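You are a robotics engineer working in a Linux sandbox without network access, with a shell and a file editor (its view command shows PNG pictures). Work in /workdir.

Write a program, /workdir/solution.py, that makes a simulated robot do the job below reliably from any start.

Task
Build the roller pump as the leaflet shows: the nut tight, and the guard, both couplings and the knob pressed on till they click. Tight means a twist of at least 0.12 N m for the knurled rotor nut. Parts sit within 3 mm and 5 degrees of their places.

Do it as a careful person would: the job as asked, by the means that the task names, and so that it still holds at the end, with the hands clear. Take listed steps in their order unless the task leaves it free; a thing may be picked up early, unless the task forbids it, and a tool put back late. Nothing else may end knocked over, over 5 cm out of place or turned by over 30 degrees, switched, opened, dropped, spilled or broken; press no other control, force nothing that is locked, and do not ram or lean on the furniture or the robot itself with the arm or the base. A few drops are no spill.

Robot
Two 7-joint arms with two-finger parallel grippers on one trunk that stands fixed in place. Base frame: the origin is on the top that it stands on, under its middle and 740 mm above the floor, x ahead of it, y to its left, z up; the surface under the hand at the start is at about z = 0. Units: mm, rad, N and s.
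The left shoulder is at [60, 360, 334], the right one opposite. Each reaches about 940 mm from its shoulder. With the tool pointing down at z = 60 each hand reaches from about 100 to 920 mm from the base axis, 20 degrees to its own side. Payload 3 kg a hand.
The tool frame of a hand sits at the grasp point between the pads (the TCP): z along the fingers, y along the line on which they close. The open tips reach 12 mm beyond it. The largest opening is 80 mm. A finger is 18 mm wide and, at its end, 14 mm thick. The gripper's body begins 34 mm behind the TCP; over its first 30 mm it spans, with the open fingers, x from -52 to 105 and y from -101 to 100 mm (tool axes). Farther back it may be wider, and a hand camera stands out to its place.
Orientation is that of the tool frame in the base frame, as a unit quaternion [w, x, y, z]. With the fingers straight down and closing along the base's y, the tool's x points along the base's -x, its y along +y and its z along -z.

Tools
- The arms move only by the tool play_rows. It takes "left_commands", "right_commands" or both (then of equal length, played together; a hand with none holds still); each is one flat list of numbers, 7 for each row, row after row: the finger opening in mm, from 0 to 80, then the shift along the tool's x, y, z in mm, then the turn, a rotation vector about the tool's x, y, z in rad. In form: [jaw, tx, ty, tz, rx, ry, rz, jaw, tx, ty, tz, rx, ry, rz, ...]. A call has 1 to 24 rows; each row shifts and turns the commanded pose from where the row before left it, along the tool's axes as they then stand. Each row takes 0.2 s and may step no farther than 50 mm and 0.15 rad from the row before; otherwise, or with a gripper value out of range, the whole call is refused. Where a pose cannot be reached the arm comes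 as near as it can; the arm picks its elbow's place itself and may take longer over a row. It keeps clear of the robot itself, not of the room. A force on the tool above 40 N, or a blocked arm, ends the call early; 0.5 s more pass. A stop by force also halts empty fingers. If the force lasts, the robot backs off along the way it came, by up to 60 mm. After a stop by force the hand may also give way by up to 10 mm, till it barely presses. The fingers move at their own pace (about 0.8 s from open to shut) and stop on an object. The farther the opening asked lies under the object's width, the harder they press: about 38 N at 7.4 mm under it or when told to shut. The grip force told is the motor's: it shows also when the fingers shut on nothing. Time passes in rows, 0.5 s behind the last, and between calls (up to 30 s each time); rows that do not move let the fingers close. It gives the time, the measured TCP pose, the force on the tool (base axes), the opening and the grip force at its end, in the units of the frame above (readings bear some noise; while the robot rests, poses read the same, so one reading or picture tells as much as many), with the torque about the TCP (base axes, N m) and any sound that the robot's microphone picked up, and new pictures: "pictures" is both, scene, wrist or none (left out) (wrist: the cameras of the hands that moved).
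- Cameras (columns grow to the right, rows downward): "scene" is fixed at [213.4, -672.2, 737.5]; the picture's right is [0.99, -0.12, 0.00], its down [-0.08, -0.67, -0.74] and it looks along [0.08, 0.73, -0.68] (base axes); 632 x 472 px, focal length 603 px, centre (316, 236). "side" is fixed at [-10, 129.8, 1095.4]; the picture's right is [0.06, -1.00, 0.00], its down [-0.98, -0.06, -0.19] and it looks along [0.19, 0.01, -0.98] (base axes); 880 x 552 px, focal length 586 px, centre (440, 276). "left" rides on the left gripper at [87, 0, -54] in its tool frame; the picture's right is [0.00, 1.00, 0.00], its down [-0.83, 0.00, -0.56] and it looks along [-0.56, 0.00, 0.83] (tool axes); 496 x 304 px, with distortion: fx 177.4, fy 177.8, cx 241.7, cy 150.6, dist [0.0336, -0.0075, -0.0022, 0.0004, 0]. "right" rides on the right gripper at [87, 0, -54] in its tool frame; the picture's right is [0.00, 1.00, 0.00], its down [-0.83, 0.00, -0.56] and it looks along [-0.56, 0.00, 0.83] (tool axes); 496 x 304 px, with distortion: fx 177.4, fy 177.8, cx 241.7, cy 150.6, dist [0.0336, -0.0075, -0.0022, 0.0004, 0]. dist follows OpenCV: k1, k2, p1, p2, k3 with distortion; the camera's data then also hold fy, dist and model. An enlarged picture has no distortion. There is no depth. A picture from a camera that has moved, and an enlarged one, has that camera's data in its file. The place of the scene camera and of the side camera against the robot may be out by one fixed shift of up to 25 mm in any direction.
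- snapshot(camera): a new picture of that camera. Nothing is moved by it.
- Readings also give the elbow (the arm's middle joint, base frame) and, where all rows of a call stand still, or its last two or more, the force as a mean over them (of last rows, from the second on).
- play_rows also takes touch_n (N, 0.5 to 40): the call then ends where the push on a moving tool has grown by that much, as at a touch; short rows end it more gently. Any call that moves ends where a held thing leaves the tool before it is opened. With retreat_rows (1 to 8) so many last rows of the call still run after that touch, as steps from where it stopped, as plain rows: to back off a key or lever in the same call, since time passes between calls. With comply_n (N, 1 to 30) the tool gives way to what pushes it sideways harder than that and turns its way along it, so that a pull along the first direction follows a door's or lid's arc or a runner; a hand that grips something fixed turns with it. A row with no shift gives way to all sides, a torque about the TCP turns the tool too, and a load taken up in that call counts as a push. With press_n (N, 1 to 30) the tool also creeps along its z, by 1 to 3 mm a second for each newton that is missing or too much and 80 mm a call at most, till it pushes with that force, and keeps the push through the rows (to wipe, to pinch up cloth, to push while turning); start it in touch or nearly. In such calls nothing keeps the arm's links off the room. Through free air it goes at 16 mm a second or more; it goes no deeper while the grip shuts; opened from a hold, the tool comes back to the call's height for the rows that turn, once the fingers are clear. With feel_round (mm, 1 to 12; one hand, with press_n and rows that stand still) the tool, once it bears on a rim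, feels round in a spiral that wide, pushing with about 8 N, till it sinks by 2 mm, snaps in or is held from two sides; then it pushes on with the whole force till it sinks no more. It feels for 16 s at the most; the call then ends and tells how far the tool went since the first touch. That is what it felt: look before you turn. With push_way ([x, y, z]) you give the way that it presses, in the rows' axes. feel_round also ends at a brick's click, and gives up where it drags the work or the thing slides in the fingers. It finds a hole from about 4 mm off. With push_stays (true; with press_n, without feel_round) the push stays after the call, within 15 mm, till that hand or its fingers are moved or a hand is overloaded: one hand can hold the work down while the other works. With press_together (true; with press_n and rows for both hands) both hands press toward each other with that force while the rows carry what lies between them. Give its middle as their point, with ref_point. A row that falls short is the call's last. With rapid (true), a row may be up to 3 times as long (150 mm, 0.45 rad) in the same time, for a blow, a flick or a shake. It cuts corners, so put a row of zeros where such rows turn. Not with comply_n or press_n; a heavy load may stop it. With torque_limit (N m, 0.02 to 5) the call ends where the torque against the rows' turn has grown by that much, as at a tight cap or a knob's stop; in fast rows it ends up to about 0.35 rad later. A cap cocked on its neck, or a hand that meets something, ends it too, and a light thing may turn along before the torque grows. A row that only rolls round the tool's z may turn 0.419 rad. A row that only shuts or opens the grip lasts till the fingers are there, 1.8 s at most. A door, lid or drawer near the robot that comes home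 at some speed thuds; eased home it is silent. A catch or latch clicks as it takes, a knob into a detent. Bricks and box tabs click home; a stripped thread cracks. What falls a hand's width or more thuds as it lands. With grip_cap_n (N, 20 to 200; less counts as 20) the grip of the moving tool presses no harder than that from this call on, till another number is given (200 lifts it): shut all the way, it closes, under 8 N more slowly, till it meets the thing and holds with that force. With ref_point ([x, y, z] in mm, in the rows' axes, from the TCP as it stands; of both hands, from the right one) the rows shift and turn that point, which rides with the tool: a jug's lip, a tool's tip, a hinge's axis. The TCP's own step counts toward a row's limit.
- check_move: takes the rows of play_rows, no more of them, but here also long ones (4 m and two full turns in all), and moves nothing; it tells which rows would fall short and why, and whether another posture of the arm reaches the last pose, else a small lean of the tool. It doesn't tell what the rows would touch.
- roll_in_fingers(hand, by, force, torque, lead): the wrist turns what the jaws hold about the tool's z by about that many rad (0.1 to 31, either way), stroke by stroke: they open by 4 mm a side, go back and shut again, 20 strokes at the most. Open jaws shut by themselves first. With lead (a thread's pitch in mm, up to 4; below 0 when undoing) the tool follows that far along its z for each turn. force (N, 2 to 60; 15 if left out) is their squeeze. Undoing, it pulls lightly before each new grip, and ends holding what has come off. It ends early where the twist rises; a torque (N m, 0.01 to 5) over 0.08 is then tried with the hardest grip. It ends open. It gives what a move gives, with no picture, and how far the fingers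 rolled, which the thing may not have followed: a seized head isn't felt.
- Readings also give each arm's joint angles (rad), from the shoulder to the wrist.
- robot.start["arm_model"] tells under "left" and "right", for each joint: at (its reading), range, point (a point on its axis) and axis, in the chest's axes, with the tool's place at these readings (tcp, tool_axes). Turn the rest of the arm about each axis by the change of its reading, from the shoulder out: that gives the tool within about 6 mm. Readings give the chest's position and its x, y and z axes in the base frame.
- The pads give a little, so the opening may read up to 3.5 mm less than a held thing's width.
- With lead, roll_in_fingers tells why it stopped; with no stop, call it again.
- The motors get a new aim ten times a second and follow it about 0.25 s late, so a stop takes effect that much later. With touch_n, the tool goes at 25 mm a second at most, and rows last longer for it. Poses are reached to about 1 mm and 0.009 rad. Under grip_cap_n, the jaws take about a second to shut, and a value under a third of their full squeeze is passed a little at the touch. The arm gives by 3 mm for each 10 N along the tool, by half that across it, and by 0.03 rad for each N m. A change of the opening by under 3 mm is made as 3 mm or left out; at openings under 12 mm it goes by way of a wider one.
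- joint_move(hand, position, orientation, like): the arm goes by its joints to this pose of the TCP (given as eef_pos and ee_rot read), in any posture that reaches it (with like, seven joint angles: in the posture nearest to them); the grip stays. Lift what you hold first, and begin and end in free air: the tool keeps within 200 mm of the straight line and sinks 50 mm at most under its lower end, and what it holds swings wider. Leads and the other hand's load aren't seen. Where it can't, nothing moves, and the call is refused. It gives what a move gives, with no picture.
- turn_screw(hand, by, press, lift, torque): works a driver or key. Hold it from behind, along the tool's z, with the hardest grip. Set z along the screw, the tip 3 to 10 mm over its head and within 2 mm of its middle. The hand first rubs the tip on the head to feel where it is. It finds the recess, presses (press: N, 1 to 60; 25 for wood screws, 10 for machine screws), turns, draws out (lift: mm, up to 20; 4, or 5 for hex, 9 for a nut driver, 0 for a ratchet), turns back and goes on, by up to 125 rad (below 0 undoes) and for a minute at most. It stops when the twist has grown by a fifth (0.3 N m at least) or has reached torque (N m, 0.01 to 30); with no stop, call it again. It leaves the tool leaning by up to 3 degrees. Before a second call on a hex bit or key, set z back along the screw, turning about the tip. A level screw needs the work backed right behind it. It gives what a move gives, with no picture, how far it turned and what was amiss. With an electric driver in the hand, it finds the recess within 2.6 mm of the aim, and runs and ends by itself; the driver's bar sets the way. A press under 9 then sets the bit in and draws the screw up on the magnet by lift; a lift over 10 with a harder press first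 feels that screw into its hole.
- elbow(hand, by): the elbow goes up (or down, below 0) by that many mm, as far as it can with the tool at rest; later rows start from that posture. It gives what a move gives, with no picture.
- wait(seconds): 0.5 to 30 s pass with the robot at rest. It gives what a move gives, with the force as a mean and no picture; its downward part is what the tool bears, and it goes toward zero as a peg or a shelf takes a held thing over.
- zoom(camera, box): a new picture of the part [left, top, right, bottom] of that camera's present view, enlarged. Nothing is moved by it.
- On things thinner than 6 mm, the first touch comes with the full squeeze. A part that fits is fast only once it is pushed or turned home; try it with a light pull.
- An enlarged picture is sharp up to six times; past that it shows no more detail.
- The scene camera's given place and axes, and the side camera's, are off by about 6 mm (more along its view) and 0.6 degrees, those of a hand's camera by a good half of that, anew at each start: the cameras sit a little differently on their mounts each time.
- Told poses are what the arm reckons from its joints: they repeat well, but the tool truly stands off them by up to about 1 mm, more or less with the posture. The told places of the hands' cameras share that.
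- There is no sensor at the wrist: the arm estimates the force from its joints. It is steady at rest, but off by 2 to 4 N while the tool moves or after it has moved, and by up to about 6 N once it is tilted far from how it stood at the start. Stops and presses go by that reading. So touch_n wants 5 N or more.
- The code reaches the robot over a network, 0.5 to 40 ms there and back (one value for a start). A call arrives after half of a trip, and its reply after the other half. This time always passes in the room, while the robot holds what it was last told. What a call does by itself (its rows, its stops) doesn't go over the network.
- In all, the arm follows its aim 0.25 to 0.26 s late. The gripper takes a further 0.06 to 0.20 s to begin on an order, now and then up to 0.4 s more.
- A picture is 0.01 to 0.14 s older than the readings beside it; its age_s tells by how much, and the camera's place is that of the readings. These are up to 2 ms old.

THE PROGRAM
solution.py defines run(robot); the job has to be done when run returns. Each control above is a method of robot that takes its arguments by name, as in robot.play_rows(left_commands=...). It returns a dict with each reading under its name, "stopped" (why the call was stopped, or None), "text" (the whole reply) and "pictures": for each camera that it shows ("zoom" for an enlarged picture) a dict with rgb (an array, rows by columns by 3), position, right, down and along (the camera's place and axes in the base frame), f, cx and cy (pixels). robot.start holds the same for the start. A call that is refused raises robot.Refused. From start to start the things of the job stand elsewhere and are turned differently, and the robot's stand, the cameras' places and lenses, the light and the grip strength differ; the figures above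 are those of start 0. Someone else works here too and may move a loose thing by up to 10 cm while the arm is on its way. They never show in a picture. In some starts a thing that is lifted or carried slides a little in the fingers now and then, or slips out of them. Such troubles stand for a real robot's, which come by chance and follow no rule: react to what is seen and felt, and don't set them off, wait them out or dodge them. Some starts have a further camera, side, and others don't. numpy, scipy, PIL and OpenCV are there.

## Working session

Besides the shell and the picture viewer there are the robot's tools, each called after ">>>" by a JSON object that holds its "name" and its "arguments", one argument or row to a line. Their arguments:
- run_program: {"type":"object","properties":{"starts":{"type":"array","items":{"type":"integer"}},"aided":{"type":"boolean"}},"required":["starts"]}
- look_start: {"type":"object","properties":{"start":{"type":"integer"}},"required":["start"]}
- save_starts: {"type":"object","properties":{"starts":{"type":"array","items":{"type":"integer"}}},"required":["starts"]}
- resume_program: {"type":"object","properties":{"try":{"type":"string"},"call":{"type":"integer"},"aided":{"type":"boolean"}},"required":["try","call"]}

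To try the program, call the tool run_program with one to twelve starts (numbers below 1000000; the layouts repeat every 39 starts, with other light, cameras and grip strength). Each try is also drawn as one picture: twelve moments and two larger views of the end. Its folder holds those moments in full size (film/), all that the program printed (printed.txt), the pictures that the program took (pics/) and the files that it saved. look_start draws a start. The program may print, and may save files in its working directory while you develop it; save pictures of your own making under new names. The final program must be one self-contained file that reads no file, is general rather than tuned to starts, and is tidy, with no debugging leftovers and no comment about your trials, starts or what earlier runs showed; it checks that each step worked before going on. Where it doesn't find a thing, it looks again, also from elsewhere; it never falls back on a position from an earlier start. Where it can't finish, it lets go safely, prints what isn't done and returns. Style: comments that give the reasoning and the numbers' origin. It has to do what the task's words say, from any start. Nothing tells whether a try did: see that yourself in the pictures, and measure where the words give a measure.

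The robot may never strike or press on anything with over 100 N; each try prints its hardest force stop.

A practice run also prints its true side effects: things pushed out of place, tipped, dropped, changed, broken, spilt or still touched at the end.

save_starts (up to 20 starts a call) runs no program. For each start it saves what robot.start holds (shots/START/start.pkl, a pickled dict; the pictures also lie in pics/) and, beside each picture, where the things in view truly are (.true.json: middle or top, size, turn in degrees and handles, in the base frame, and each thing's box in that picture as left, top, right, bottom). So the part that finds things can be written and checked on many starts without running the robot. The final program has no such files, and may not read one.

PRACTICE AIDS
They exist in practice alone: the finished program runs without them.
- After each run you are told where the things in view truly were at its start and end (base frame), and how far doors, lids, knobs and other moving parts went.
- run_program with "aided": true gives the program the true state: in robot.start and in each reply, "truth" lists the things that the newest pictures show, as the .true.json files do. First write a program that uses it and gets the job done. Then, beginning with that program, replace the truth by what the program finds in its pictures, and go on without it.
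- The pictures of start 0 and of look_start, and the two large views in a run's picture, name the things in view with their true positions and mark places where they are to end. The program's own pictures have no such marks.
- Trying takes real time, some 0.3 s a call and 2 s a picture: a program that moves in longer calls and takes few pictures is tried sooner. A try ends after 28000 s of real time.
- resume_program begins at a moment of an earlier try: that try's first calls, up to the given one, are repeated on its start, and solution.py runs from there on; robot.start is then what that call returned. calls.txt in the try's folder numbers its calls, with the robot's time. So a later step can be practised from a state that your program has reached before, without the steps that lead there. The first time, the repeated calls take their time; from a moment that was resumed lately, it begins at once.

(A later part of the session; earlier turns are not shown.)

```bash
cd /workdir && cat src/60_arm.py src/70_planning.py
```

```text
# ---------------------------------------------------------------------------------------------
# An arm with its hand and camera
# ---------------------------------------------------------------------------------------------

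DOWN = pose(axes=np.diag([-1.0, 1.0, -1.0]))  # fingers down, camera on the robot's side
TOUCH = 8.0  # N: twice what the force reading is off by in a move


def hand_pose(position, yaw=0.0, tilt=0.0):
    """A tool pose: fingers down, turned by yaw, then leaned so that the camera rises."""
    return shift(*position) @ turn(z=yaw) @ DOWN @ turn(y=tilt)


def picture_axes(picture):
    u, _, v = np.linalg.svd(np.column_stack([picture[k] for k in ("right", "down", "along")]))
    return u @ v


class Camera:
    """A hand camera. `told` is its given pose in the tool frame, `mount` the calibrated one."""

    def __init__(self, picture, tool):
        self.told = inverse(tool) @ pose(picture["position"], picture_axes(picture))
        self.mount = self.told.copy()
        self.matrix = np.array([[picture["f"], 0, picture["cx"]],
                                [0, picture.get("fy", picture["f"]), picture["cy"]], [0, 0, 1]])
        self.distortion = np.array(picture.get("dist", np.zeros(5)), float)
        self.size = np.array(picture["rgb"].shape[1::-1])

    def box_round(self, points):
        """The smallest box of the picture's shape, inside it, round points in the tool frame."""
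        local = apply(inverse(self.mount), points)
        local[:, 2] = np.maximum(local[:, 2], norm(local[:, :2]) / 2)  # keep the lens model valid
        pixels = cv2.projectPoints(local, np.zeros(3), np.zeros(3), self.matrix, self.distortion)
        low, high = pixels[0][:, 0].min(0), pixels[0][:, 0].max(0)
        half = self.size / 2 * np.clip(((high - low) / self.size).max(), 1 / 6, 1)  # sharp to 6 x
        middle = np.clip((low + high) / 2, half, self.size - half)
        return [int(round(edge)) for edge in (*(middle - half), *(middle + half))]


class Arm:
    def __init__(self, robot, side):
        self.robot, self.side, self.outward = robot, side, 1 if side == "left" else -1
        model = robot.start["arm_model"][side]
        self.shoulder = np.add(model["point"][0], robot.start["chest position"])
        # The last joint reads bearing minus yaw, or, in the mirrored arm, the opposite.
        self.wrist_middle = -np.sign(model["axis"][6][2]) * np.mean(model["range"][6])
        self.hold = pose()  # the pose of a carried part in the tool frame
        self.clicked = False  # whether a push fit was heard to click, and not to come off since
        self.note(robot.start)
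        self.aim, self.jaw = self.tool, 80.0
        self.camera = Camera(robot.start["pictures"][side], self.tool)

    def note(self, reply):
        self.reply = reply
        w, x, y, z = reply[f"{self.side}_ee_rot"]
        self.tool = pose(reply[f"{self.side}_eef_pos"], Rotation.from_quat([x, y, z, w]).as_matrix())
        self.width = reply[f"{self.side}_gripper_width"]
        self.force = np.array(reply.get(f"{self.side}_mean force", reply[f"{self.side}_force"]))
        self.joints = reply[f"{self.side}_joint angles"]
        for heard in re.findall("heard:.*", reply.get("text", "")):
            for sound in re.findall("snap|click|pop", heard):
                self.clicked = sound != "pop"

    def rows(self, path, jaw, step, swing):
        """Rows that lead through the poses of the path, in steps of at most so many mm and rad."""
        steps = [inverse(a) @ b for a, b in itertools.pairwise(between(self.aim, path, step, swing))]
        return [[min(jaw, 80), *change[:3, 3], *rotation_vector(change)] for change in steps]

    def commands(self, rows):
        return {f"{self.side}_commands": [float(value) for row in rows for value in row]}

    def play(self, rows, **options):
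        """Play rows, 24 to a call; returns why they were stopped, or None."""
        for first in range(0, len(rows), 24):
            self.note(self.robot.play_rows(**self.commands(rows[first:first + 24]),
                                           pictures="none", **options))
            if self.reply["stopped"]:
                break
        return self.reply["stopped"]

    def still(self, count):
        return [[min(self.jaw, 80), 0, 0, 0, 0, 0, 0]] * count

    def move(self, *path, jaw=None, step=40.0, swing=0.14, rest=0, **options):
        """Go through the poses; returns why the move was stopped, or None."""
        self.jaw = self.jaw if jaw is None else jaw
        stopped = self.play(self.rows(path, self.jaw, step, swing) + self.still(rest), **options)
        # The aim carries over from call to call, unless the arm was stopped or fell short.
        self.aim = self.tool if stopped or not self.is_at(path[-1], 2.5) else path[-1]
        return stopped

    def ease(self, goal, step=4.0):
        """Go gently near things, stopping at a touch; returns whether the move was stopped.

        The drives stop up to 0.7 mm short, and by the same while they keep their direction, so
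        the hand aims off by as much as it missed last time.
        """
        return self.move(shift(*self.aim[:3, 3] - self.tool[:3, 3]) @ goal, step=step, swing=0.05,
                         touch_n=TOUCH)

    def set_jaw(self, jaw):
        self.jaw = jaw
        self.play(self.still(1))

    def push(self, force):
        """Push straight down, up to that force or a click; then ease off.

        The arm is a spring of 3 to 6 N a millimetre, so lowering its aim by 1 mm at a time raises
        the force without the overshoot that press_n has on a hard seat.
        """
        for _ in range(30):
            lower = shift(z=-1) @ self.aim
            stopped = self.play(self.rows([lower], self.jaw, 2, 1) + self.still(3))
            self.aim = self.tool if stopped else lower
            note('    push', self.tool[2, 3], self.aim[2, 3], self.force) if force > 10 else 0  #DEV
            if stopped or self.clicked or self.force[2] > force:
                break
        # Some push is left on, since even a small pull draws a fit off again.
        self.move(shift(z=-0.5) @ self.tool, step=2)

    def feel_for_hole(self):
        """Press lightly and feel round in a small spiral, till the part drops on."""
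        self.play(self.still(5), press_n=8, feel_round=2,
                  push_way=[float(value) for value in -self.tool[2, :3]])
        pushed = self.tool
        # The aim is left as far below the tool as the arm gives, 0.3 mm for each newton.
        self.aim = pushed if self.reply["stopped"] else shift(z=-0.3 * self.force[2]) @ pushed
        self.move(pushed)

    def roll(self, angle, torque):
        """Screw on what the fingers hold, by that angle or up to that twist; they end open."""
        self.note(self.robot.roll_in_fingers(hand=self.side, by=angle, torque=torque, lead=1))
        self.aim, self.jaw = self.tool, self.width

    @property
    def lost_load(self):
        return "left the tool" in (self.reply.get("stopped") or "")

    def is_at(self, goal, within):
        error = inverse(goal) @ self.tool
        return norm(error[:3, 3]) < within and norm(rotation_vector(error)) < within / 60

    def reaches(self, path, jaw=None):
        """Whether the arm can go through these poses, clear of the robot itself."""
        rows = self.rows(path, self.jaw if jaw is None else jaw, 1000, 3)
        try:
            return "fall short" not in self.robot.check_move(**self.commands(rows))["text"]
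        except self.robot.Refused:
            return False

    def swing(self, goal):
        """Rise, then go to a high pose by the joints; returns whether the hand arrived.

        Rows let the upper arm and the forearm roll round by and by, till little is in reach.
        This ends with both straight and the elbow up.
        """
        self.move(shift(z=max(goal[2, 3] - self.aim[2, 3], 0)) @ self.aim)
        x, y, z, w = Rotation.from_matrix(goal[:3, :3]).as_quat().tolist()
        _, bearing, twist = self.polar(goal)
        try:
            self.note(self.robot.joint_move(
                hand=self.side, position=goal[:3, 3].tolist(), orientation=[w, x, y, z],
                like=[float(bearing), 0, 0, 2.2, 0, 1.0, float(twist)]))
        except self.robot.Refused as refusal:
            note('   swing refused', self.side, goal[:3, 3], str(refusal)[:200])  #DEV
            return False
        self.aim = goal if self.is_at(goal, 2.5) else self.tool
        return self.aim is goal

    def polar(self, tool):
        """A tool pose's distance and bearing from the shoulder, and the wrist's turn in it."""
        level = tool[:2, 3] - self.shoulder[:2]
        bearing = np.arctan2(level[1], level[0])
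        yaw = np.arctan2(-tool[0, 1], tool[1, 1])
        return norm(level), bearing, self.wrist_middle + wrap(bearing - yaw - self.wrist_middle)

    def way(self, start, goal, height):
        """Poses that lead to the goal: up, round the shoulder at that height, and down again.

        The hand turns the way that keeps the wrist within its range.
        """
        ends = np.array([[*self.polar(end), max(end[2, 3], height)] for end in (start, goal)])
        _, sweep, twist, _ = ends[1] - ends[0]
        yaw = sweep - twist
        rest = rotation_vector(inverse(turn(z=yaw) @ start) @ goal)
        path = []
        for share in np.linspace(0, 1, 2 + int(max(abs(sweep) / 0.45, abs(yaw) / 1.5))):
            radius, bearing, _, z = ends[0] + share * (ends[1] - ends[0])
            axes = turn(z=share * yaw) @ start @ turn(*share * rest)
            level = self.shoulder[:2] + radius * np.array([np.cos(bearing), np.sin(bearing)])
            level[0] = min(level[0], max(start[0, 3], goal[0, 3], 380))  # short of the leaflet
            path.append(pose((*level, z), axes[:3, :3]))
        return path[int(start[2, 3] >= height):] + [goal] * int(goal[2, 3] < height)

    def look(self, points):
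        """An enlarged picture of the region round these points (base frame)."""
        box = self.camera.box_round(apply(inverse(self.tool), points))
        picture = self.robot.zoom(camera=self.side, box=box)["pictures"]["zoom"]
        # A picture's axes are told ten times as finely as the tool's own.
        tool = pose(self.tool[:3, 3], picture_axes(picture) @ self.camera.told[:3, :3].T)
        view = View(picture, tool, self.camera, [(fingers(self.width), tool)])
        DUMP(self, view, picture)  #DEV
        return view


def fingers(width):
    """The fingers in the tool frame, as far as they hide things from the camera."""
    parts = []
    for side in (-1, 1):
        parts.append(block(9.5, 7.5, -9.5, 12.5, at=(0, side * (width / 2 + 7.3))))
        parts.append(block(12, 12, -38, -9.5, at=(0, side * (width / 2 + 16))))
    return parts


def ball(centre, radius):
    """Six points that stand for a ball, for framing a picture."""
    return np.asarray(centre, float) + radius * np.vstack([np.eye(3), -np.eye(3)])



# ---------------------------------------------------------------------------------------------
# Choosing poses and ways. check_move knows the robot but not the room, so the room is checked
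# here, with the hand as a cluster of balls.
# ---------------------------------------------------------------------------------------------

# Balls as x, y, z (tool frame, jaws shut) and radius. All but the fingers have 2 mm to spare.
FINGER = ([(x, y, z, 4) for x in (-5, 0, 5) for y in (4, 10) for z in (8, 2, -4)]
          + [(0, 14, -16, 12), (0, 17, -29, 12)])
HAND = np.array([*((x, y, z, 22) for x in (-11, 11) for y in np.linspace(-82, 82, 9)
                   for z in (-57, -83)),
                 (92, 0, -62, 22), (62, 0, -80, 20),  # the camera and its bracket
                 (-40, -12, -69, 18), (-40, 12, -69, 18),  # the plug
                 (0, 0, -130, 48), (0, 0, -170, 55), (0, 0, -215, 62), (0, 0, -255, 62)])
SHOULDER_HOUSINGS = [([post(115, 270, 400)], shift(60, y)) for y in (-360, 360)]


def wrists(arm, tools):
    """Where the forearm ends: 207 mm behind the TCP, and 88 mm aside towards the elbow."""
    axes = tools[:, :3, 2]
    behind = tools[:, :3, 3] - 207 * axes
    aside = arm.shoulder + 250 * UP - behind
    aside -= axes * (aside * axes).sum(1, keepdims=True)
    return behind + 88 * aside / norm(aside)[:, None]


def clearance(arm, tools, opening, scene, load=()):
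    """For each tool pose, the least gap from the hand and its load (points) to the scene.

    The opening of the jaws is one for all, or one for each pose.
    """
    tools, finger = np.asarray(tools), np.array(FINGER, float)
    bulk = np.concatenate([apply_each(tools, HAND[:, :3]), wrists(arm, tools)[:, None]], 1)
    radii = np.append(HAND[:, 3], 68)
    # Only fingers and load are meant to come down to the table.
    gaps = [np.minimum(gap(scene, bulk), bulk[..., 2]) - radii,
            gap(scene, apply_each(tools, np.reshape(load, (-1, 3))))]
    apart = np.reshape(opening, (-1, 1, 1)) / 2 * tools[:, None, :3, 1]
    for side in (-1, 1):
        centres = apply_each(tools, finger[:, :3] * [1, side, 1]) + side * apart
        gaps.append(gap(scene, centres) - finger[:, 3])
    return np.hstack(gaps).min(1)


def awkwardness(arm, tools):
    """A guess at how hard each pose is for the arm, to try the likely ones first; 0 is easy."""
    tools = np.asarray(tools)
    # Folded, the arm brings its wrist to 200 mm from the shoulder; stretched, to 720 mm.
    stretch = norm(wrists(arm, tools) - arm.shoulder)
    cost = np.maximum(280 - stretch, 0) / 25 + np.maximum(stretch - 640, 0) / 20
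    cost[(stretch < 198) | (stretch > 730)] = np.inf
    twist = np.array([arm.polar(tool)[2] - arm.wrist_middle for tool in tools])
    cost += 0.04 * twist ** 2 + 6 * np.maximum(np.abs(twist) - 2.4, 0)
    gaps = gap(ROBOT + SHOULDER_HOUSINGS, apply_each(tools, HAND[:, :3])) - HAND[:, 3]
    return cost + np.maximum(40 - gaps.min(1), 0) / 12


def ranked(arm, tools, opening, scene, extra=0.0):
    """(cost, index) of the tool poses that touch nothing and may be in reach, easiest first."""
    costs = awkwardness(arm, tools) + extra
    likely = np.flatnonzero(costs < 25)
    if len(likely) == 0:
        return []
    opening = np.broadcast_to(opening, len(costs))
    gaps = clearance(arm, np.asarray(tools)[likely], opening[likely], scene)
    costs = costs[likely] + 6 / np.maximum(gaps, 1)
    return sorted((cost, index) for cost, index, room in zip(costs, likely, gaps) if room > 1)


def route(arm, start, goal, opening, scene, load=()):
    """The lowest way to the goal that stays clear, or None. Low, a slipped part won't fall far."""
    scene = [*scene, ([block(2000, 2000, 0, 45)], pose())]  # loose things may be anywhere
    wanted = min(14, clearance(arm, [start, goal], opening, scene, load).min() - 1)
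    for height in (0, 130, 170, 220, 300, 400):
        path = arm.way(start, goal, height)
        if clearance(arm, between(start, path, 15, 0.15), opening, scene, load).min() > wanted:
            return path
    return None
```

```bash
cd /workdir && cat src/80_bench.py src/85_grips.py
```

```text
# ---------------------------------------------------------------------------------------------
# The bench: both arms, and what is known of the table
# ---------------------------------------------------------------------------------------------

class Unfinished(Exception):
    """The job can't be carried on; the text says why."""


# Places (x, y on the arm's own side) from which a camera looks straight down from 510 mm. The
# first shows the whole work area; the others show what the pump or the fingers hid from there.
LOOKOUTS = [(430, 230), (370, -20), (440, 470), (500, 120)]
HIGH = 420.0  # from here a move by the joints, which may sink by 50 mm, clears the leaflets
PARTS = [rotor, roller, plate, nut, cassette, guard, knob, inlet, outlet]


def parking(arm):
    """A pose out at the arm's side, where the other arm can pass it."""
    return hand_pose((210, arm.outward * 760, HIGH), arm.outward * 1.2)


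def ready(arm, tool):
    """A high pose, short of the leaflet, from which the arm comes to that one with least turning."""
    radius, bearing, twist = arm.polar(tool)
    bearing = np.clip(bearing, -1.15, 1.15)
    radius = np.clip(radius, 370, min(370 / np.cos(bearing), 550))
    level = arm.shoulder[:2] + radius * np.array([np.cos(bearing), np.sin(bearing)])
    return hand_pose((*level, HIGH), bearing - twist)


class Bench:
    def __init__(self, robot):
        self.robot = robot
        self.arms = [Arm(robot, side) for side in ("left", "right")]
        self.busy = None  # the arm that is at work
        self.fixed = []  # the leaflets
        self.base = {}  # the base's pose as each arm reckons it; they differ by a millimetre
        self.loose = []  # things on the table
        self.doubted = []  # sightings that a closer look did not bear out
        self.floor = grid(*WORK_AREA, 10, 0)
        self.bare = None  # for each point of that grid, how far round it the table is bare
        self.built = [Thing(base, pose())]  # the pump so far, placed in the base's frame

    def part_of_pump(self, kind):
        return next(thing for thing in self.built if thing.kind is kind)

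    def scene(self, arm, *without):
        """All that could be touched or hide something, as a list of (solids, pose)."""
        scene = list(self.fixed)
        if arm in self.base:
            scene += [(thing.kind.solids, self.base[arm] @ thing.place)
                      for thing in self.built if thing not in without]
        return scene + [(thing.kind.solids, thing.place)
                        for thing in self.loose if thing not in without]

    def table(self, arm):
        """The table's height as this arm reckons it."""
        return self.base[arm][2, 3] - DECK

    def travel(self, arm, goal, jaw=None, load=()):
        """Go through free air, from the posture the arm is in; returns whether it arrived."""
        opening = arm.width if jaw is None else max(jaw, arm.width)
        path = route(arm, arm.aim, goal, opening, self.scene(arm), load)
        if not (path and arm.reaches(path, opening)):
            return False
        # A load goes at 100 mm a second, so that it isn't thrown far if it slips.
        if arm.move(*path, jaw=jaw, step=20 if len(load) else 40, rest=1):
            return False
        # Rows are steps from the aim, which is known only to a degree or so after a stop.
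        return arm.is_at(goal, 2.5) or not arm.move(goal, rest=1) and arm.is_at(goal, 4)

    def go(self, arm, goal, jaw=None, load=()):
        """The same, with a second try from a fresh posture unless the hand has lost its load."""
        if self.travel(arm, goal, jaw, load):
            return True
        note('   go: insisting', arm.side, goal[:3, 3], arm.joints)  #DEV
        return (not arm.lost_load and arm.swing(ready(arm, goal))
                and self.travel(arm, goal, jaw, load))

    def use(self, arm):
        """Park the other arm, out of this one's way."""
        self.busy = arm
        for other in self.arms:
            if other is not arm and not (other.is_at(parking(other), 10)
                                         or other.swing(parking(other))):
                self.go(other, parking(other))

    def overlook(self, arm, lookout):
        """Go to a lookout; returns the whole view and four enlarged quarters, or nothing."""
        x, y = lookout[0], arm.outward * lookout[1]
        goal = hand_pose((x, y, HIGH), tilt=0.65)
        arm.jaw = 80
        if not (arm.swing(goal) or self.go(arm, goal)):
            return []
        views = [arm.look(ball((x, y, 0), 900))]
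        for ahead, aside in itertools.product((120, 420), (y - 170, y + 170)):
            corners = grid((ahead - 160, aside - 200), (ahead + 160, aside + 200), 80, 0)
            views.append(arm.look(corners.reshape(-1, 3)))
        return views

    def survey(self):
        """Find the leaflets and the base, calibrate both cameras on it, then find the parts."""
        TAG[0] = 'survey'  #DEV
        views = [view for arm in self.arms for view in self.overlook(arm, LOOKOUTS[0])]
        self.fixed = [(LEAFLET, place) for place in find_leaflets(views[::5])]
        views = [view for k, view in enumerate(views) if k % 5]
        for lookout, arm in itertools.product(LOOKOUTS[1:], self.arms):
            found = sightings([base], views, self.fixed + ROBOT, DECK)
            if found and found[0].score > 0.55:
                break
            self.use(arm)
            views += self.overlook(arm, lookout)[1:]
        else:
            raise Unfinished("the pump's base was not found")
        self.base = {arm: found[0].place for arm in self.arms}
        for arm in self.arms:
            self.use(arm)
            if not (self.calibrate(arm) or self.calibrate(arm)):
                raise Unfinished(f"the {arm.side} camera could not be calibrated on the base")
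        self.take_stock(views)

    def circle(self, arm, middle, radius, count):
        """Views of a place on the pump from all round, the hand leaning this way and that."""
        views = []
        bearing = np.arctan2(*(middle - arm.shoulder)[1::-1])
        choices = list(itertools.product((0, -0.3, 0.3), (-0.3, 0, 0.3, 0.6)))
        for k, twist in enumerate(np.linspace(-2.1, 2.1, count) + arm.wrist_middle):
            # The place lies 100 mm beyond the finger tips, a little towards the camera.
            tools = [hand_pose(middle, bearing - twist + yaw, tilt) @ shift(-25, 0, -110)
                     for yaw, tilt in choices]
            liking = [abs(yaw) + 3 * abs(tilt - (0.6 if k % 2 else -0.3)) for yaw, tilt in choices]
            if k == 0:
                arm.swing(ready(arm, tools[0]))
            for _, index in ranked(arm, tools, 80, self.scene(arm), liking)[:5]:
                if self.travel(arm, tools[index], jaw=80):
                    views.append(arm.look(ball(middle, radius)))
                    break
        return views

    def calibrate(self, arm):
        """Find how the hand's camera truly sits, from views of the base; returns whether it did.

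        An error of the mount turns with the hand while the base stays put, which tells the two
        apart; the leaning views do so for the error along the tool.
        """
        TAG[0] = 'calibrate'  #DEV
        place = self.base[arm]
        views = self.circle(arm, apply(place, (15, 0, 0)), 85, 6)
        if len(views) < 3:
            return False
        offsets = []
        for view in views:
            # The camera may be 15 mm out. Along its view, that shows only in the ring's size.
            tries = [fit(BASE, slide(BASE, shift(*view.pose[:3, 2] * depth) @ place, view, 16),
                         [view], (5, 5, 5, 0, 0, 0.05), 3) for depth in range(-15, 16, 6)]
            seen = max(tries, key=lambda each: support(BASE, each, [view]))
            offsets += list(seen[:3, 3] - place[:3, 3])
        system = np.vstack([np.hstack([np.eye(3), -view.pose[:3, :3]]) for view in views])
        error = np.linalg.solve(system.T @ system + 0.01 * np.eye(6), system.T @ offsets)
        arm.camera.mount = arm.camera.mount @ shift(*error[3:])
        self.base[arm] = fit(BASE, shift(*error[:3]) @ place, views, (2, 2, 2, 0.003, 0.003, 0.03),
                             2.5, mount_freedom=(2, 2, 2, 0.01, 0.01, 0.01))
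        note('calibrated', arm.side, len(views), 'first', error, 'mount', (inverse(arm.camera.told) @ arm.camera.mount)[:3, 3], np.degrees(rotation_vector(inverse(arm.camera.told) @ arm.camera.mount)), 'base', self.base[arm][:3, 3], np.degrees(heading(self.base[arm])), [round(support(BASE, self.base[arm], [view]), 2) for view in views])  #DEV
        return support(BASE, self.base[arm], views) > 0.6

    def take_stock(self, views):
        """Find the parts that are still to be fitted, and the bare places, in these views."""
        arm, fitted = self.arms[0], [thing.kind for thing in self.built]
        self.loose = []
        scene = self.scene(arm) + ROBOT
        wanted = [kind for kind in PARTS if fitted.count(kind) < (len(PINS) if kind is roller else 1)]
        self.loose = sightings(wanted, views, scene)
        wood = np.zeros(self.floor.shape[:2], bool)
        for view in views:
            seen = shows(view, self.floor.reshape(-1, 3), scene).reshape(wood.shape)
            wood |= seen & (view.sample(colours(view, scene)["not wood"], view.project(self.floor)) == 0)
        self.bare = 10 * cv2.distanceTransform(np.pad(np.uint8(wood), 1), cv2.DIST_L2, 5)[1:-1, 1:-1]
        note('loose', *[f'{t.kind.name[:3]}{t.middle[0]:.0f},{t.middle[1]:.0f}' + ('L' if t.lying else 'U' if lean(t.place) > 2 else '') + f':{t.score:.2f}' for t in self.loose])  #DEV

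    def doubts(self, thing):
        """How often this sighting has already come to nothing."""
        return sum(other.kind is thing.kind and norm(other.middle - thing.middle) < 10
                   for other in self.doubted)

    def seek(self, kind):
        """The likeliest loose part of a kind. While there is none or a doubtful one, look again."""
        def best():
            return max((thing for thing in self.loose if thing.kind is kind),
                       key=lambda thing: thing.score * 0.5 ** self.doubts(thing), default=None)

        views = []
        for lookout in LOOKOUTS:
            if best() and not self.doubts(best()):
                break
            TAG[0] = 'seek'  #DEV
            for arm in self.arms:
                self.use(arm)
                views += self.overlook(arm, lookout)[1:]
            self.take_stock(views)
        if not best():
            raise Unfinished(f"no {kind.name} was found")
        return best()


# ---------------------------------------------------------------------------------------------
# Grips
# ---------------------------------------------------------------------------------------------

ROUND = np.arange(24) * WHOLE / 24
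SQUARE, EITHER_WAY = ROUND[::6], ROUND[::12]
SPARE = 12.0  # the jaws come this much wider than the part
RELEASE = 4.0  # and let go this much wider, since there is little room on the pump

# A stance is the hand's tilt, and how far it hangs back so that only the pads' tips take the part.
UPRIGHT = [(0, 0)]
LEANING = [(tilt, 0) for tilt in (-0.45, -0.25, 0, 0.3, 0.55, 0.7, 0.85)]  # then it meets the table
REACHING = [(-0.45, 6), (0.85, 5), (0.85, 10), (1.0, 0), (1.0, 5), (1.0, 10)]


@dataclass
class Pinch:
    """Two opposite faces of a part that the pads can take."""
    width: float
    span: tuple  # the heights between which the pads may lie
    yaws: np.ndarray  # the hand's turns against the part
    at: tuple = (0, 0)
    cost: float = 0.0


PINCHES = {
    rotor: [Pinch(13.8, (10, 26), SQUARE), Pinch(48, (1.4, 8), SQUARE, cost=1)],
    roller: [Pinch(20, (3, 15), ROUND)],
    plate: [Pinch(48, (1.4, 6.6), SQUARE)],
    nut: [Pinch(24, (3, 14), ROUND)],
    # By the block, either way across, or by the wall above the hose.
    cassette: [Pinch(52, (24, 39), EITHER_WAY, (60, 0)),
               Pinch(32, (29, 39), EITHER_WAY + QUARTER, (58, 0), 1),
               *(Pinch(6, (29, 39), EITHER_WAY + QUARTER + a, 45 * np.array([np.cos(a), np.sin(a)]), 3)
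                 for a in ROUND[4:21:2])],
    guard: [Pinch(36, (10, 23), ROUND)],
    knob: [Pinch(26, (3, 15), ROUND)],
    # Leaning pads reach 13 mm below their middle, so they take a coupling by its body's top.
    inlet: [Pinch(17, (3, 22), ROUND)],
    outlet: [Pinch(17, (3, 22), ROUND)]}


@dataclass(eq=False)
class Grip:
    """A tool pose in the frame of a part, the part's width there, and how little it is liked."""
    tool: np.ndarray
    width: float
    cost: float
    rough: bool = False  # the pads meet no faces, so the part turns as they close

    def holds(self, arm):
        """Whether the jaws stand at the part's width, less the millimetre that the pads give."""
        return (5 if self.rough else self.width - 3.5) < arm.width < self.width + 1.5


def grip_pose(point, yaw, stance):
    """The tool pose that has the pads over the point, and their lowest corner level with it.

    A pad is taken as a square of 18 mm, with its middle 3 mm beyond the TCP.
    """
    tilt, back = stance
    rise = 9 * (np.cos(tilt) + abs(np.sin(tilt))) + 25 * max(tilt - 0.85, 0)
    return (upright(*point, yaw) @ shift(np.copysign(back, tilt), 0, rise)
            @ hand_pose((0, 0, 0), 0, tilt) @ shift(z=-3))


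def stance_cost(stance):
    return abs(stance[0]) + 2 * (stance in REACHING) + stance[1] / 5


def lowest_grip(thing):
    """The height down to which the pads may come: just clear of what the thing rests on."""
    return apply(thing.place, thing.kind.hull)[:, 2].min() - SKIN + 1.4


def grips_for(thing, stances):
    """All ways to take the thing by two faces as it rests, with the jaws level."""
    grips, lowest = [], lowest_grip(thing)
    for pinch in PINCHES[thing.kind]:
        ends = apply(thing.place, [(*pinch.at, z) for z in pinch.span])
        point = *ends.mean(0)[:2], max(ends[:, 2].min() - 9 * thing.lying, lowest)
        for yaw, stance in itertools.product(pinch.yaws, stances):
            x, y, z = (thing.place @ turn(z=yaw))[:3, 1]
            if abs(z) < 0.1:
                tool = inverse(thing.place) @ grip_pose(point, np.arctan2(-x, y), stance)
                grips.append(Grip(tool, pinch.width, pinch.cost + stance_cost(stance)))
    return grips


def rough_grips(thing, stances):
    """Ways to take the whole thing between the jaws, from any side."""
    grips, hull = [], apply(thing.place, thing.kind.hull)
    for yaw in ROUND:
        seen = apply(turn(z=-yaw), hull)
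        low, high = seen.min(0), seen.max(0)
        point = *apply(turn(z=yaw), (low + high) / 2)[:2], lowest_grip(thing)
        width = high[1] - low[1] + 2 * SKIN
        if width + SPARE <= 80:
            grips += [Grip(inverse(thing.place) @ grip_pose(point, yaw, stance), width,
                           3 + stance_cost(stance), rough=True) for stance in stances]
    return grips


def hover(tool):
    """Where the camera has a clear view of what the fingers would take at this pose."""
    return shift(z=35) @ tool @ shift(z=-45)
```

```bash
cd /workdir && cat src/87_handling.py src/90_fitting.py src/95_job.py
```

```text
# ---------------------------------------------------------------------------------------------
# Taking things up and putting them down
# ---------------------------------------------------------------------------------------------

class Mishap(Exception):
    """One try at a step went wrong; it may be tried again."""


LIFT = 60.0  # a carried part's foot passes over the tallest loose part, the 49 mm cassette
TIP_OVER = 1.28  # from the first leaning stance to the last; from there a part falls on by itself


@dataclass
class Plan:
    cost: float
    arm: Arm
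    thing: Thing
    grip: Grip
    goal: np.ndarray  # the part's pose where it is let go


def unseen(arm, tool, kind, place, scene):
    """The share of a part that the scene hides from the hand's camera."""
    eye = apply(tool, arm.camera.mount[:3, 3])
    return hidden_by(scene, apply(place, kind.hull[::7]), eye).mean()


class Handling(Bench):
    carried = None  # the plan for the part that is in the fingers

    def options(self, arm, thing, grips, goals_for):
        """Plans for bringing the thing to a goal that touch nothing, easiest first.

        `goals_for(arm, grip)` gives the poses in which the thing may end, and a cost for each.
        """
        plans, scene, kind = [], self.scene(arm, thing), thing.kind
        for cost, i in ranked(arm, [thing.place @ grip.tool for grip in grips],
                              [grip.width + SPARE for grip in grips], self.scene(arm),
                              [grip.cost for grip in grips]):
            grip = grips[i]
            goals, costs = goals_for(arm, grip)
            cost += 5 * unseen(arm, thing.place @ grip.tool, kind, thing.place, scene)
            cost += arm is not self.busy
            for more, j in ranked(arm, goals @ grip.tool, grip.width + RELEASE, scene, costs)[:3]:
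                more += 3 * unseen(arm, goals[j] @ grip.tool, kind, goals[j], scene)
                plans.append(Plan(cost + more, arm, thing, grip, goals[j]))
        return sorted(plans, key=lambda plan: plan.cost)

    def approach(self, plan):
        """Poses that lead to the plan's grip without touching anything, or None."""
        arm, opening = plan.arm, plan.grip.width + SPARE
        take = plan.thing.place @ plan.grip.tool
        down = [hover(take), shift(z=35) @ take, take]
        there = route(arm, arm.aim, down[0], opening, self.scene(arm))
        room = clearance(arm, between(down[0], down[1:], 12, 1), opening, self.scene(arm)).min()
        return [*there, *down[1:]] if there and room > 1 else None

    def first_feasible(self, plans, height):
        """The first plan that the arm can carry out, coming down on the goal from that height."""
        hopeless = []
        for plan in plans:
            arm, grip, opening = plan.arm, plan.grip, plan.grip.width + SPARE
            if grip in hopeless:
                continue
            there = self.approach(plan)
            if not (there and arm.reaches(there, opening)):
                hopeless.append(grip)
                continue
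            lifted, put = shift(z=LIFT) @ there[-1], plan.goal @ grip.tool
            over = route(arm, lifted, shift(z=height) @ put, opening, self.scene(arm, plan.thing),
                         apply(inverse(grip.tool), plan.thing.kind.hull))
            if over and arm.reaches([*there, lifted, *over, put], opening):
                note('  plan', arm.side, [p is plan for p in plans].index(True), len(plans), plan.cost, plan.thing.middle, plan.goal[:3, 3], grip.width, grip.cost, np.pi - lean(put))  #DEV
                return plan
        return None

    def choose(self, thing, grips, goals_for, height):
        """A plan for either arm, or None. What is in reach depends on the posture it starts in."""
        options = [self.options(arm, thing, grips, goals_for) for arm in self.arms if grips]
        for plans in sorted(filter(None, options), key=lambda plans: plans[0].cost):
            arm = plans[0].arm
            self.use(arm)
            arm.swing(ready(arm, thing.place @ plans[0].grip.tool))
            plan = self.first_feasible(plans, height)
            if plan:
                return plan
        note('  no plan', [[round(float(p.cost), 1) for p in plans[:3]] for plans in options])  #DEV
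        return None

    def doubt(self, thing, reason):
        """The mishap to raise where a thing wasn't as it had been seen; it is looked for again."""
        self.doubted.append(thing)
        return Mishap(f"the {thing.kind.name} {reason}")

    def confirm(self, arm, thing):
        """Look closely at a thing and correct its pose; returns the view."""
        kind, scene = thing.kind, self.scene(arm, thing)
        TAG[0] = 'pick ' + kind.name; STATE['place'] = thing.place  #DEV
        view = arm.look(ball(thing.middle, kind.radius + 16))
        seen = settle(kind, thing.place, view, 6, scene)
        note('  hover', seen.middle - thing.middle, seen.score)  #DEV
        if HALF in kind.leans:  # from far above, both ways up look much the same
            flipped = settle(kind, thing.place @ shift(z=kind.height) @ turn(y=HALF), view, 6, scene)
            note('  flipped', flipped.score)  #DEV
            if flipped.score > max(seen.score + 0.1, 0.45):
                thing.place = flipped.place
                raise Mishap(f"the {kind.name} is the other way up")
        if seen.score < 0.45:
            raise self.doubt(thing, "is not where it was seen")
        thing.place = seen.place
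        return view

    def pick(self, plan):
        """Take the thing up; its pose in the tool frame is left in the arm's `hold`."""
        arm, thing, grip, kind = plan.arm, plan.thing, plan.grip, plan.thing.kind
        if not self.go(arm, hover(thing.place @ grip.tool), jaw=grip.width + SPARE):
            raise self.doubt(thing, "could not be reached")
        views, scene = [self.confirm(arm, thing)], self.scene(arm, thing)
        take = thing.place @ grip.tool
        arm.move(shift(z=35) @ take)
        if arm.ease(shift(z=12) @ take) or arm.ease(take) and not arm.is_at(take, 2):
            raise self.doubt(thing, "or something near it was in the hand's way")
        STATE['place'] = thing.place  #DEV
        views.append(arm.look(ball(thing.middle, kind.radius + 12)))
        turns = 0.03 if kind.period or thing.lying else 0
        place = fit(kind.solids, thing.place, views, (1, 1, 1, 0, 0, turns), 1.5, scene,
                    about=shift(*thing.middle))
        note('  down', place[:3, 3] - thing.place[:3, 3], [round(support(kind.solids, place, [v], scene), 2) for v in views], (inverse(take) @ arm.tool)[:3, 3])  #DEV
        arm.set_jaw(0)
        note('  gripped', arm.width, arm.joints)  #DEV
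        if not grip.holds(arm):
            arm.set_jaw(grip.width + SPARE)
            raise self.doubt(thing, "was not between the fingers")
        # The pads bring the part to their middle, and its faces in line with theirs.
        askew = inverse(arm.tool) @ place @ grip.tool
        arm.hold = (shift(askew[0, 3], 0, askew[2, 3]) @ turn(y=rotation_vector(askew)[1])
                    @ inverse(grip.tool))
        self.loose.remove(thing)
        self.carried = plan
        arm.move(shift(z=LIFT) @ arm.aim, step=20)
        self.feel()

    def feel(self):
        """Make sure that the carried part is still between the fingers."""
        plan = self.carried
        if not plan.grip.holds(plan.arm) or plan.arm.lost_load:
            self.carried, self.loose = None, []  # it may have knocked other things about
            raise Mishap(f"the {plan.thing.kind.name} slipped out of the fingers")

    def carry(self, place):
        """Bring the carried part to that pose, through free air; returns whether it got there."""
        arm, kind = self.carried.arm, self.carried.thing.kind
        arrived = self.go(arm, place @ inverse(arm.hold), load=apply(arm.hold, kind.hull))
        self.feel()
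        return arrived

    def lower(self, place, step):
        """Ease the carried part to that pose; returns whether it got there without a touch."""
        arm = self.carried.arm
        stopped = arm.ease(place @ inverse(arm.hold), step)
        self.feel()
        return not stopped

    def let_go(self):
        """Open the fingers a little and draw back till the camera sees the whole part."""
        arm = self.busy
        if self.carried:
            arm.set_jaw(max(self.carried.grip.width + RELEASE, arm.width))
        self.carried = None
        arm.move(shift(z=35) @ arm.aim, step=15)
        arm.move(arm.aim @ shift(z=-30), jaw=max(arm.jaw + 26, 45), rest=3)

    def spots(self, arm, thing, turned):
        """Poses for a thing, turned like that, on bare table in easy reach; and their costs."""
        points = self.floor.reshape(-1, 3)
        room = np.minimum(self.bare.ravel(), gap(self.scene(arm, thing), points + 4 * UP))
        room -= thing.kind.radius
        # The hand is 200 mm wide and, at a low grip, lower than the pump.
        from_pump = gap([(BASE, self.base[arm])], points + 4 * UP)
        reach, way = norm(points[:, :2] - arm.shoulder[:2]), norm(points - thing.middle)
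        costs = (np.maximum(60 - room, 0) / 10 + np.maximum(130 - from_pump, 0) / 20
                 + np.maximum(np.abs(reach - 450) - 100, 0) / 30 + way / 300)
        costs[(room < 15) | (way < 40)] = np.inf
        best = np.argsort(costs)[:12:3]
        rest = shift(z=self.table(arm)) @ thing.kind.resting(pose(axes=turned[:3, :3]))
        return (np.array([upright(*points[i], yaw) @ rest for i in best for yaw in ROUND[::2]]),
                np.repeat(costs[best], 12))

    def put_down(self, goals):
        """Set the carried part down at the first of the poses that is in reach, else where it is."""
        arm, kind = self.carried.arm, self.carried.thing.kind
        any(self.carry(shift(z=LIFT) @ goal) for goal in goals)
        place = arm.aim @ arm.hold
        place = shift(z=self.table(arm) + SKIN - apply(place, kind.hull)[:, 2].min()) @ place
        if self.lower(shift(z=12) @ place, 4):
            self.lower(shift(z=-1) @ place, 1.5)
        self.let_go()
        self.loose = []  # it may topple or roll, so it has to be looked for

    def fetch(self, thing):
        """Move a part to where it can be taken properly; one that has fallen over is tipped up."""
        def tipped(grip):
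            tool = thing.place @ grip.tool
            return tool @ turn(y=-np.copysign(TIP_OVER, tool[2, 0])) @ inverse(grip.tool)

        grips = [grip for grip in grips_for(thing, (LEANING[0], LEANING[-1]))
                 if lean(tipped(grip)) < lean(thing.place) - 1]
        plan = self.choose(thing, grips, lambda arm, grip: self.spots(arm, thing, tipped(grip)), LIFT)
        if not plan:
            spots = {arm: self.spots(arm, thing, thing.place) for arm in self.arms}
            grips = grips_for(thing, LEANING + REACHING)
            if thing.kind.period or lean(thing.place) > 0.1:
                grips += rough_grips(thing, LEANING + REACHING)
            plan = self.choose(thing, grips, lambda arm, _: spots[arm], LIFT)
        if not plan:
            raise self.doubt(thing, "is where no hand can get at it")
        self.pick(plan)
        self.put_down([plan.goal, thing.place])

    def free_hands(self):
        """After a mishap: rise clear, and put a part that is still held on the table."""
        arm = self.busy
        arm.move(shift(z=LIFT) @ arm.aim, step=10)
        if self.carried:
            self.feel()
            thing, grip = self.carried.thing, self.carried.grip
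            goals, costs = self.spots(arm, thing, thing.place)
            best = ranked(arm, goals @ grip.tool, grip.width + RELEASE, self.scene(arm), costs)
            self.put_down([*(goals[i] for _, i in best[:3]), thing.place])


# ---------------------------------------------------------------------------------------------
# Setting a part on the pump
# ---------------------------------------------------------------------------------------------

@dataclass(eq=False)
class Step:
    kind: Kind
    host: Kind  # the part that it goes on
    seat: tuple  # where it ends, in the host's frame
    gates: tuple  # heights over the seat at which it has to be in line with a pin or a rim
    clicks: bool = False


# In the leaflet's order.
STEPS = [Step(rotor, base, (0, 0, 1.5), (46.7, 23.5)),
         *(Step(roller, rotor, (*pin, 8), (24.7,)) for pin in PINS),
         Step(plate, rotor, (0, 0, 26.6), (20.1, 6.1)),
         Step(nut, plate, (0, 0, 8), (12.1,)),
         Step(cassette, base, (0, 0, 0), (50, 6)),
         Step(guard, cassette, (0, 0, 34.5), (5,), True),
         Step(knob, base, (*KNOB_SHAFT, 2), (11.5,), True),
         Step(outlet, cassette, (*PORTS[outlet.name], 40.4), (8.4,), True),
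         Step(inlet, cassette, (*PORTS[inlet.name], 40.4), (8.4,), True)]
OVER_GATE = 18.0  # a carry ends this far up, in case the part has slid down in the fingers
FIRM = 31.0  # N: a push fit takes up to 30, and the next millimetre still stays under the stop at 40
TWIST = 0.2  # N m for the nut: the 0.12 asked for, and a margin for the wrist's estimate


def refit(solids, place, view, freedom, jumps, scene, about=None):
    """Fit a shape that is most likely where it was, but may have made one of the jumps."""
    near = fit(solids, place, [view], freedom, 1.5, scene, about)
    far = best_of(solids, place, jumps, view, 0.5, scene)
    far = fit(solids, far, [view], freedom, 1.5, scene, about)
    scores = [support(solids, each, [view], scene) for each in (near, far)]
    return (far, scores[1]) if scores[1] > scores[0] + 0.1 else (near, scores[0])


class Fitting:
    """The carried part on its way from over the pump to its seat."""

    def __init__(self, job, step):
        self.job, self.step, self.kind = job, step, step.kind
        self.plan, self.arm = job.carried, job.carried.arm
        self.host = job.part_of_pump(step.host)
        self.host_place = job.base[self.arm] @ self.host.place
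        self.seat = inverse(self.host_place) @ self.plan.goal
        self.tight = self.arm.clicked = False

    def over(self, height):
        return shift(z=height) @ self.host_place @ self.seat

    @property
    def height(self):
        """How far the part is over its seat, if it hasn't moved in the fingers."""
        return (inverse(self.over(0)) @ self.arm.tool @ self.arm.hold)[2, 3]

    @property
    def fast(self):
        return self.arm.clicked if self.step.clicks else self.tight or self.kind is not nut

    def measure(self):
        """See in one picture how the part sits in the fingers and how its host stands."""
        arm, kind, host = self.arm, self.kind, self.host.kind
        TAG[0] = 'gate ' + kind.name; STATE['place'] = self.host_place; STATE['hold'] = arm.hold  #DEV
        view = arm.look(np.vstack([apply(arm.tool @ arm.hold, 1.15 * kind.hull),
                                   ball(self.over(0)[:3, 3], 30)]))
        others = self.job.scene(arm, self.host)
        # One picture tells distance poorly, so the part is taken to slide only by its weight:
        # downwards, and round the line between the pads.
        pads = view.tool @ shift(z=3)
        jumps = [shift(z=-drop) @ pads @ turn(y=swing) @ inverse(pads)
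                 for drop in np.arange(-2, 12, 0.5) for swing in np.arange(-0.3, 0.31, 0.02)]
        held, score = refit(kind.solids, view.tool @ arm.hold, view, (0.4, 0.3, 0.4, 0.005, 0.01, 0.005),
                            jumps, [*others, (host.solids, self.host_place)], pads)
        others.append((kind.solids, held))
        # The rotor has some play on its shaft, and the plate turns with it.
        play = 0.1 if host in (rotor, plate) else 0.005
        jumps = [self.host_place @ turn(z=yaw) @ inverse(self.host_place)
                 for yaw in np.linspace(-2 * play, 2 * play, 21)]
        seen, host_score = refit(host.solids, self.host_place, view, (0.7, 0.7, 0.3, 0, 0, play / 2), jumps, others)
        note('  measure', round(self.height, 1), 'held', (inverse(view.tool) @ held)[:3, 3] - arm.hold[:3, 3], np.degrees(rotation_vector(inverse(view.tool) @ held @ inverse(arm.hold)))[1], score, 'host', seen[:3, 3] - self.host_place[:3, 3], np.degrees(heading(inverse(self.host_place) @ seen)), host_score)  #DEV
        if score < 0.3:
            raise Mishap(f"the {kind.name} sits badly in the fingers")
        arm.hold, self.host_place = inverse(view.tool) @ held, seen

    def pass_gate(self, gate):
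        """Bring the part's hole over the pin, or its rim over the other, and a little way down."""
        for _ in range(3):
            self.job.lower(self.over(gate + 6), 4)
            self.measure()
            self.job.lower(self.over(gate + 2.5), 2)
            self.job.lower(self.over(max(gate - 5, 0)), 1.5)
            note('  passed', gate, (inverse(self.over(0)) @ self.arm.tool @ self.arm.hold)[:3, 3], self.arm.force)  #DEV
            if self.step.clicks:  # a push fit rubs from the start, so only force shows that it's on
                self.arm.push(FIRM)
            elif self.height > gate - 2:
                self.arm.feel_for_hole()
            if self.arm.clicked or self.height < gate - 2:
                return
        raise Mishap(f"the {self.kind.name} did not go on")

    def insert(self):
        self.measure()
        for gate in self.step.gates:
            self.pass_gate(gate)
        if self.kind is plate:
            # The rotor's play is nearly the 5 degrees allowed, so the plate turns it to the middle.
            askew = wrap(heading(inverse(self.job.base[self.arm]) @ self.host_place), QUARTER)
            self.host_place = self.host_place @ turn(z=-askew)
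        if not self.arm.clicked:
            self.fasten()

    def fasten(self):
        """Push the part home. The nut is run down its thread till the wrist feels it tight."""
        arm = self.arm
        self.job.lower(self.over(0), 2)
        arm.push(FIRM if self.step.clicks else TOUCH)
        note('  pressed', (inverse(self.over(0)) @ arm.tool @ arm.hold)[:3, 3], arm.force)  #DEV
        for _ in range(6 if self.kind is nut else 0):  # its 6 turns take three of these calls
            arm.roll(25, TWIST)
            note('  rolled', (inverse(self.over(0)) @ arm.tool @ arm.hold)[:3, 3], arm.width, arm.reply[arm.side + '_moment'])  #DEV
            self.tight = "torque asked" in (arm.reply["stopped"] or "")
            if self.tight:
                break

    def inspect(self):
        """See how far over its seat the part is, if need be from other sides too."""
        def seen_in(view):
            return refit(kind.solids, self.over(0), view, freedom, jumps, self.job.scene(arm))

        arm, kind = self.arm, self.kind
        freedom = 0.3, 0.3, 2, 0, 0, 0.05 if kind.period else 0
        jumps = [shift(z=z) for z in np.arange(-3, self.step.gates[0], 0.5)]
        TAG[0] = 'check ' + kind.name; STATE['place'] = self.over(0)  #DEV
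        place, score = seen_in(arm.look(ball(self.over(kind.height / 2)[:3, 3], kind.radius + 20)))
        note('  check', (inverse(self.over(0)) @ place)[:3, 3], score, self.fast)  #DEV
        if score < 0.45:
            views = self.job.circle(arm, self.over(0)[:3, 3], kind.radius + 20, 3)
            place, score = max(map(seen_in, views), key=lambda seen: seen[1], default=(None, 0))
            note('  check again', score)  #DEV
        if score < 0.45:
            self.job.loose = []
            raise Mishap(f"the {kind.name} is not on its seat")
        return (inverse(self.over(0)) @ place)[2, 3]

    def regrip(self, height):
        """Take hold again of a part that is on its pin, at that height, but isn't home."""
        arm, grip = self.arm, self.plan.grip
        take = self.over(height) @ grip.tool
        if (not self.job.go(arm, shift(z=35) @ take, jaw=grip.width + RELEASE + 2)
                or arm.ease(take) and not arm.is_at(take, 2)):
            self.job.loose = []
            raise Mishap(f"the {self.kind.name} could not be taken hold of again")
        arm.set_jaw(0)
        arm.hold, self.job.carried = inverse(grip.tool), self.plan

    def run(self):
        job, kind = self.job, self.kind
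        if not job.carry(self.over(self.step.gates[0] + OVER_GATE)):
            raise Mishap(f"the {kind.name} could not be carried to its place")
        try:
            self.insert()
        except Mishap:
            if job.carried:  # else it has slipped, and may well have fallen on to its pin
                raise
        for tries_left in (2, 1, 0):
            job.let_go()
            height = self.inspect()
            if height < 2.5 and self.fast:
                break
            if not tries_left:
                job.loose = []
                raise Mishap(f"the {kind.name} would not go home")
            print(f"The {kind.name} is not home yet.")
            self.regrip(height)
            self.fasten()
        if self.host.kind is rotor:
            self.host.place = inverse(job.base[self.arm]) @ self.host_place
        job.built.append(Thing(kind, self.host.place @ self.seat))


# ---------------------------------------------------------------------------------------------
# The job
# ---------------------------------------------------------------------------------------------

class Job(Handling):
    def seats(self, arm, grip, step):
        """The poses in which the step's part may end, and a cost for a hand that leans there."""
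        seat = self.base[arm] @ self.part_of_pump(step.host).place @ shift(*step.seat)
        yaws = np.arange(0, WHOLE - 0.01, step.kind.period) if step.kind.period else ROUND
        return (np.array([seat @ turn(z=yaw) for yaw in yaws]),
                2 * (HALF - lean(seat @ grip.tool)) ** 2)

    def direct_plan(self, thing, step):
        """A plan that brings the part straight to its seat, or None.

        The hand stays upright, but for a lying coupling: that it stands up on the way.
        """
        if thing.lying and thing.kind in (inlet, outlet):
            grips = grips_for(thing, LEANING)
        elif lean(thing.place) < 0.05:
            grips = grips_for(thing, UPRIGHT)
        else:
            return None
        return self.choose(thing, grips, lambda arm, grip: self.seats(arm, grip, step),
                           step.gates[0] + OVER_GATE)

    def carry_out(self, step):
        for _ in range(12):
            try:
                note(step.kind.name)  #DEV
                thing = self.seek(step.kind)
                plan = self.direct_plan(thing, step)
                if plan:
                    self.pick(plan)
                    Fitting(self, step).run()
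                    return
                self.fetch(thing)
            except (Mishap, self.robot.Refused) as mishap:
                print(f"Trying again: {mishap}.")
                note('  MISHAP', mishap)  #DEV
                with contextlib.suppress(Mishap):  # a part that slips now has left the hand too
                    self.free_hands()
        raise Unfinished(f"the {step.kind.name} could not be fitted")


def run(robot):
    robot = Proxy(robot)  #DEV
    job = Job(robot)
    try:
        job.survey()
        for step in STEPS:
            CHECKPOINT(job, STEPS.index(step))  #DEV
            job.carry_out(step)
    except Unfinished as reason:
        left = ", ".join(step.kind.name for step in STEPS[len(job.built) - 1:])
        print(f"Stopped, since {reason}. Not fitted: {left}.")
    job.use(None)
```

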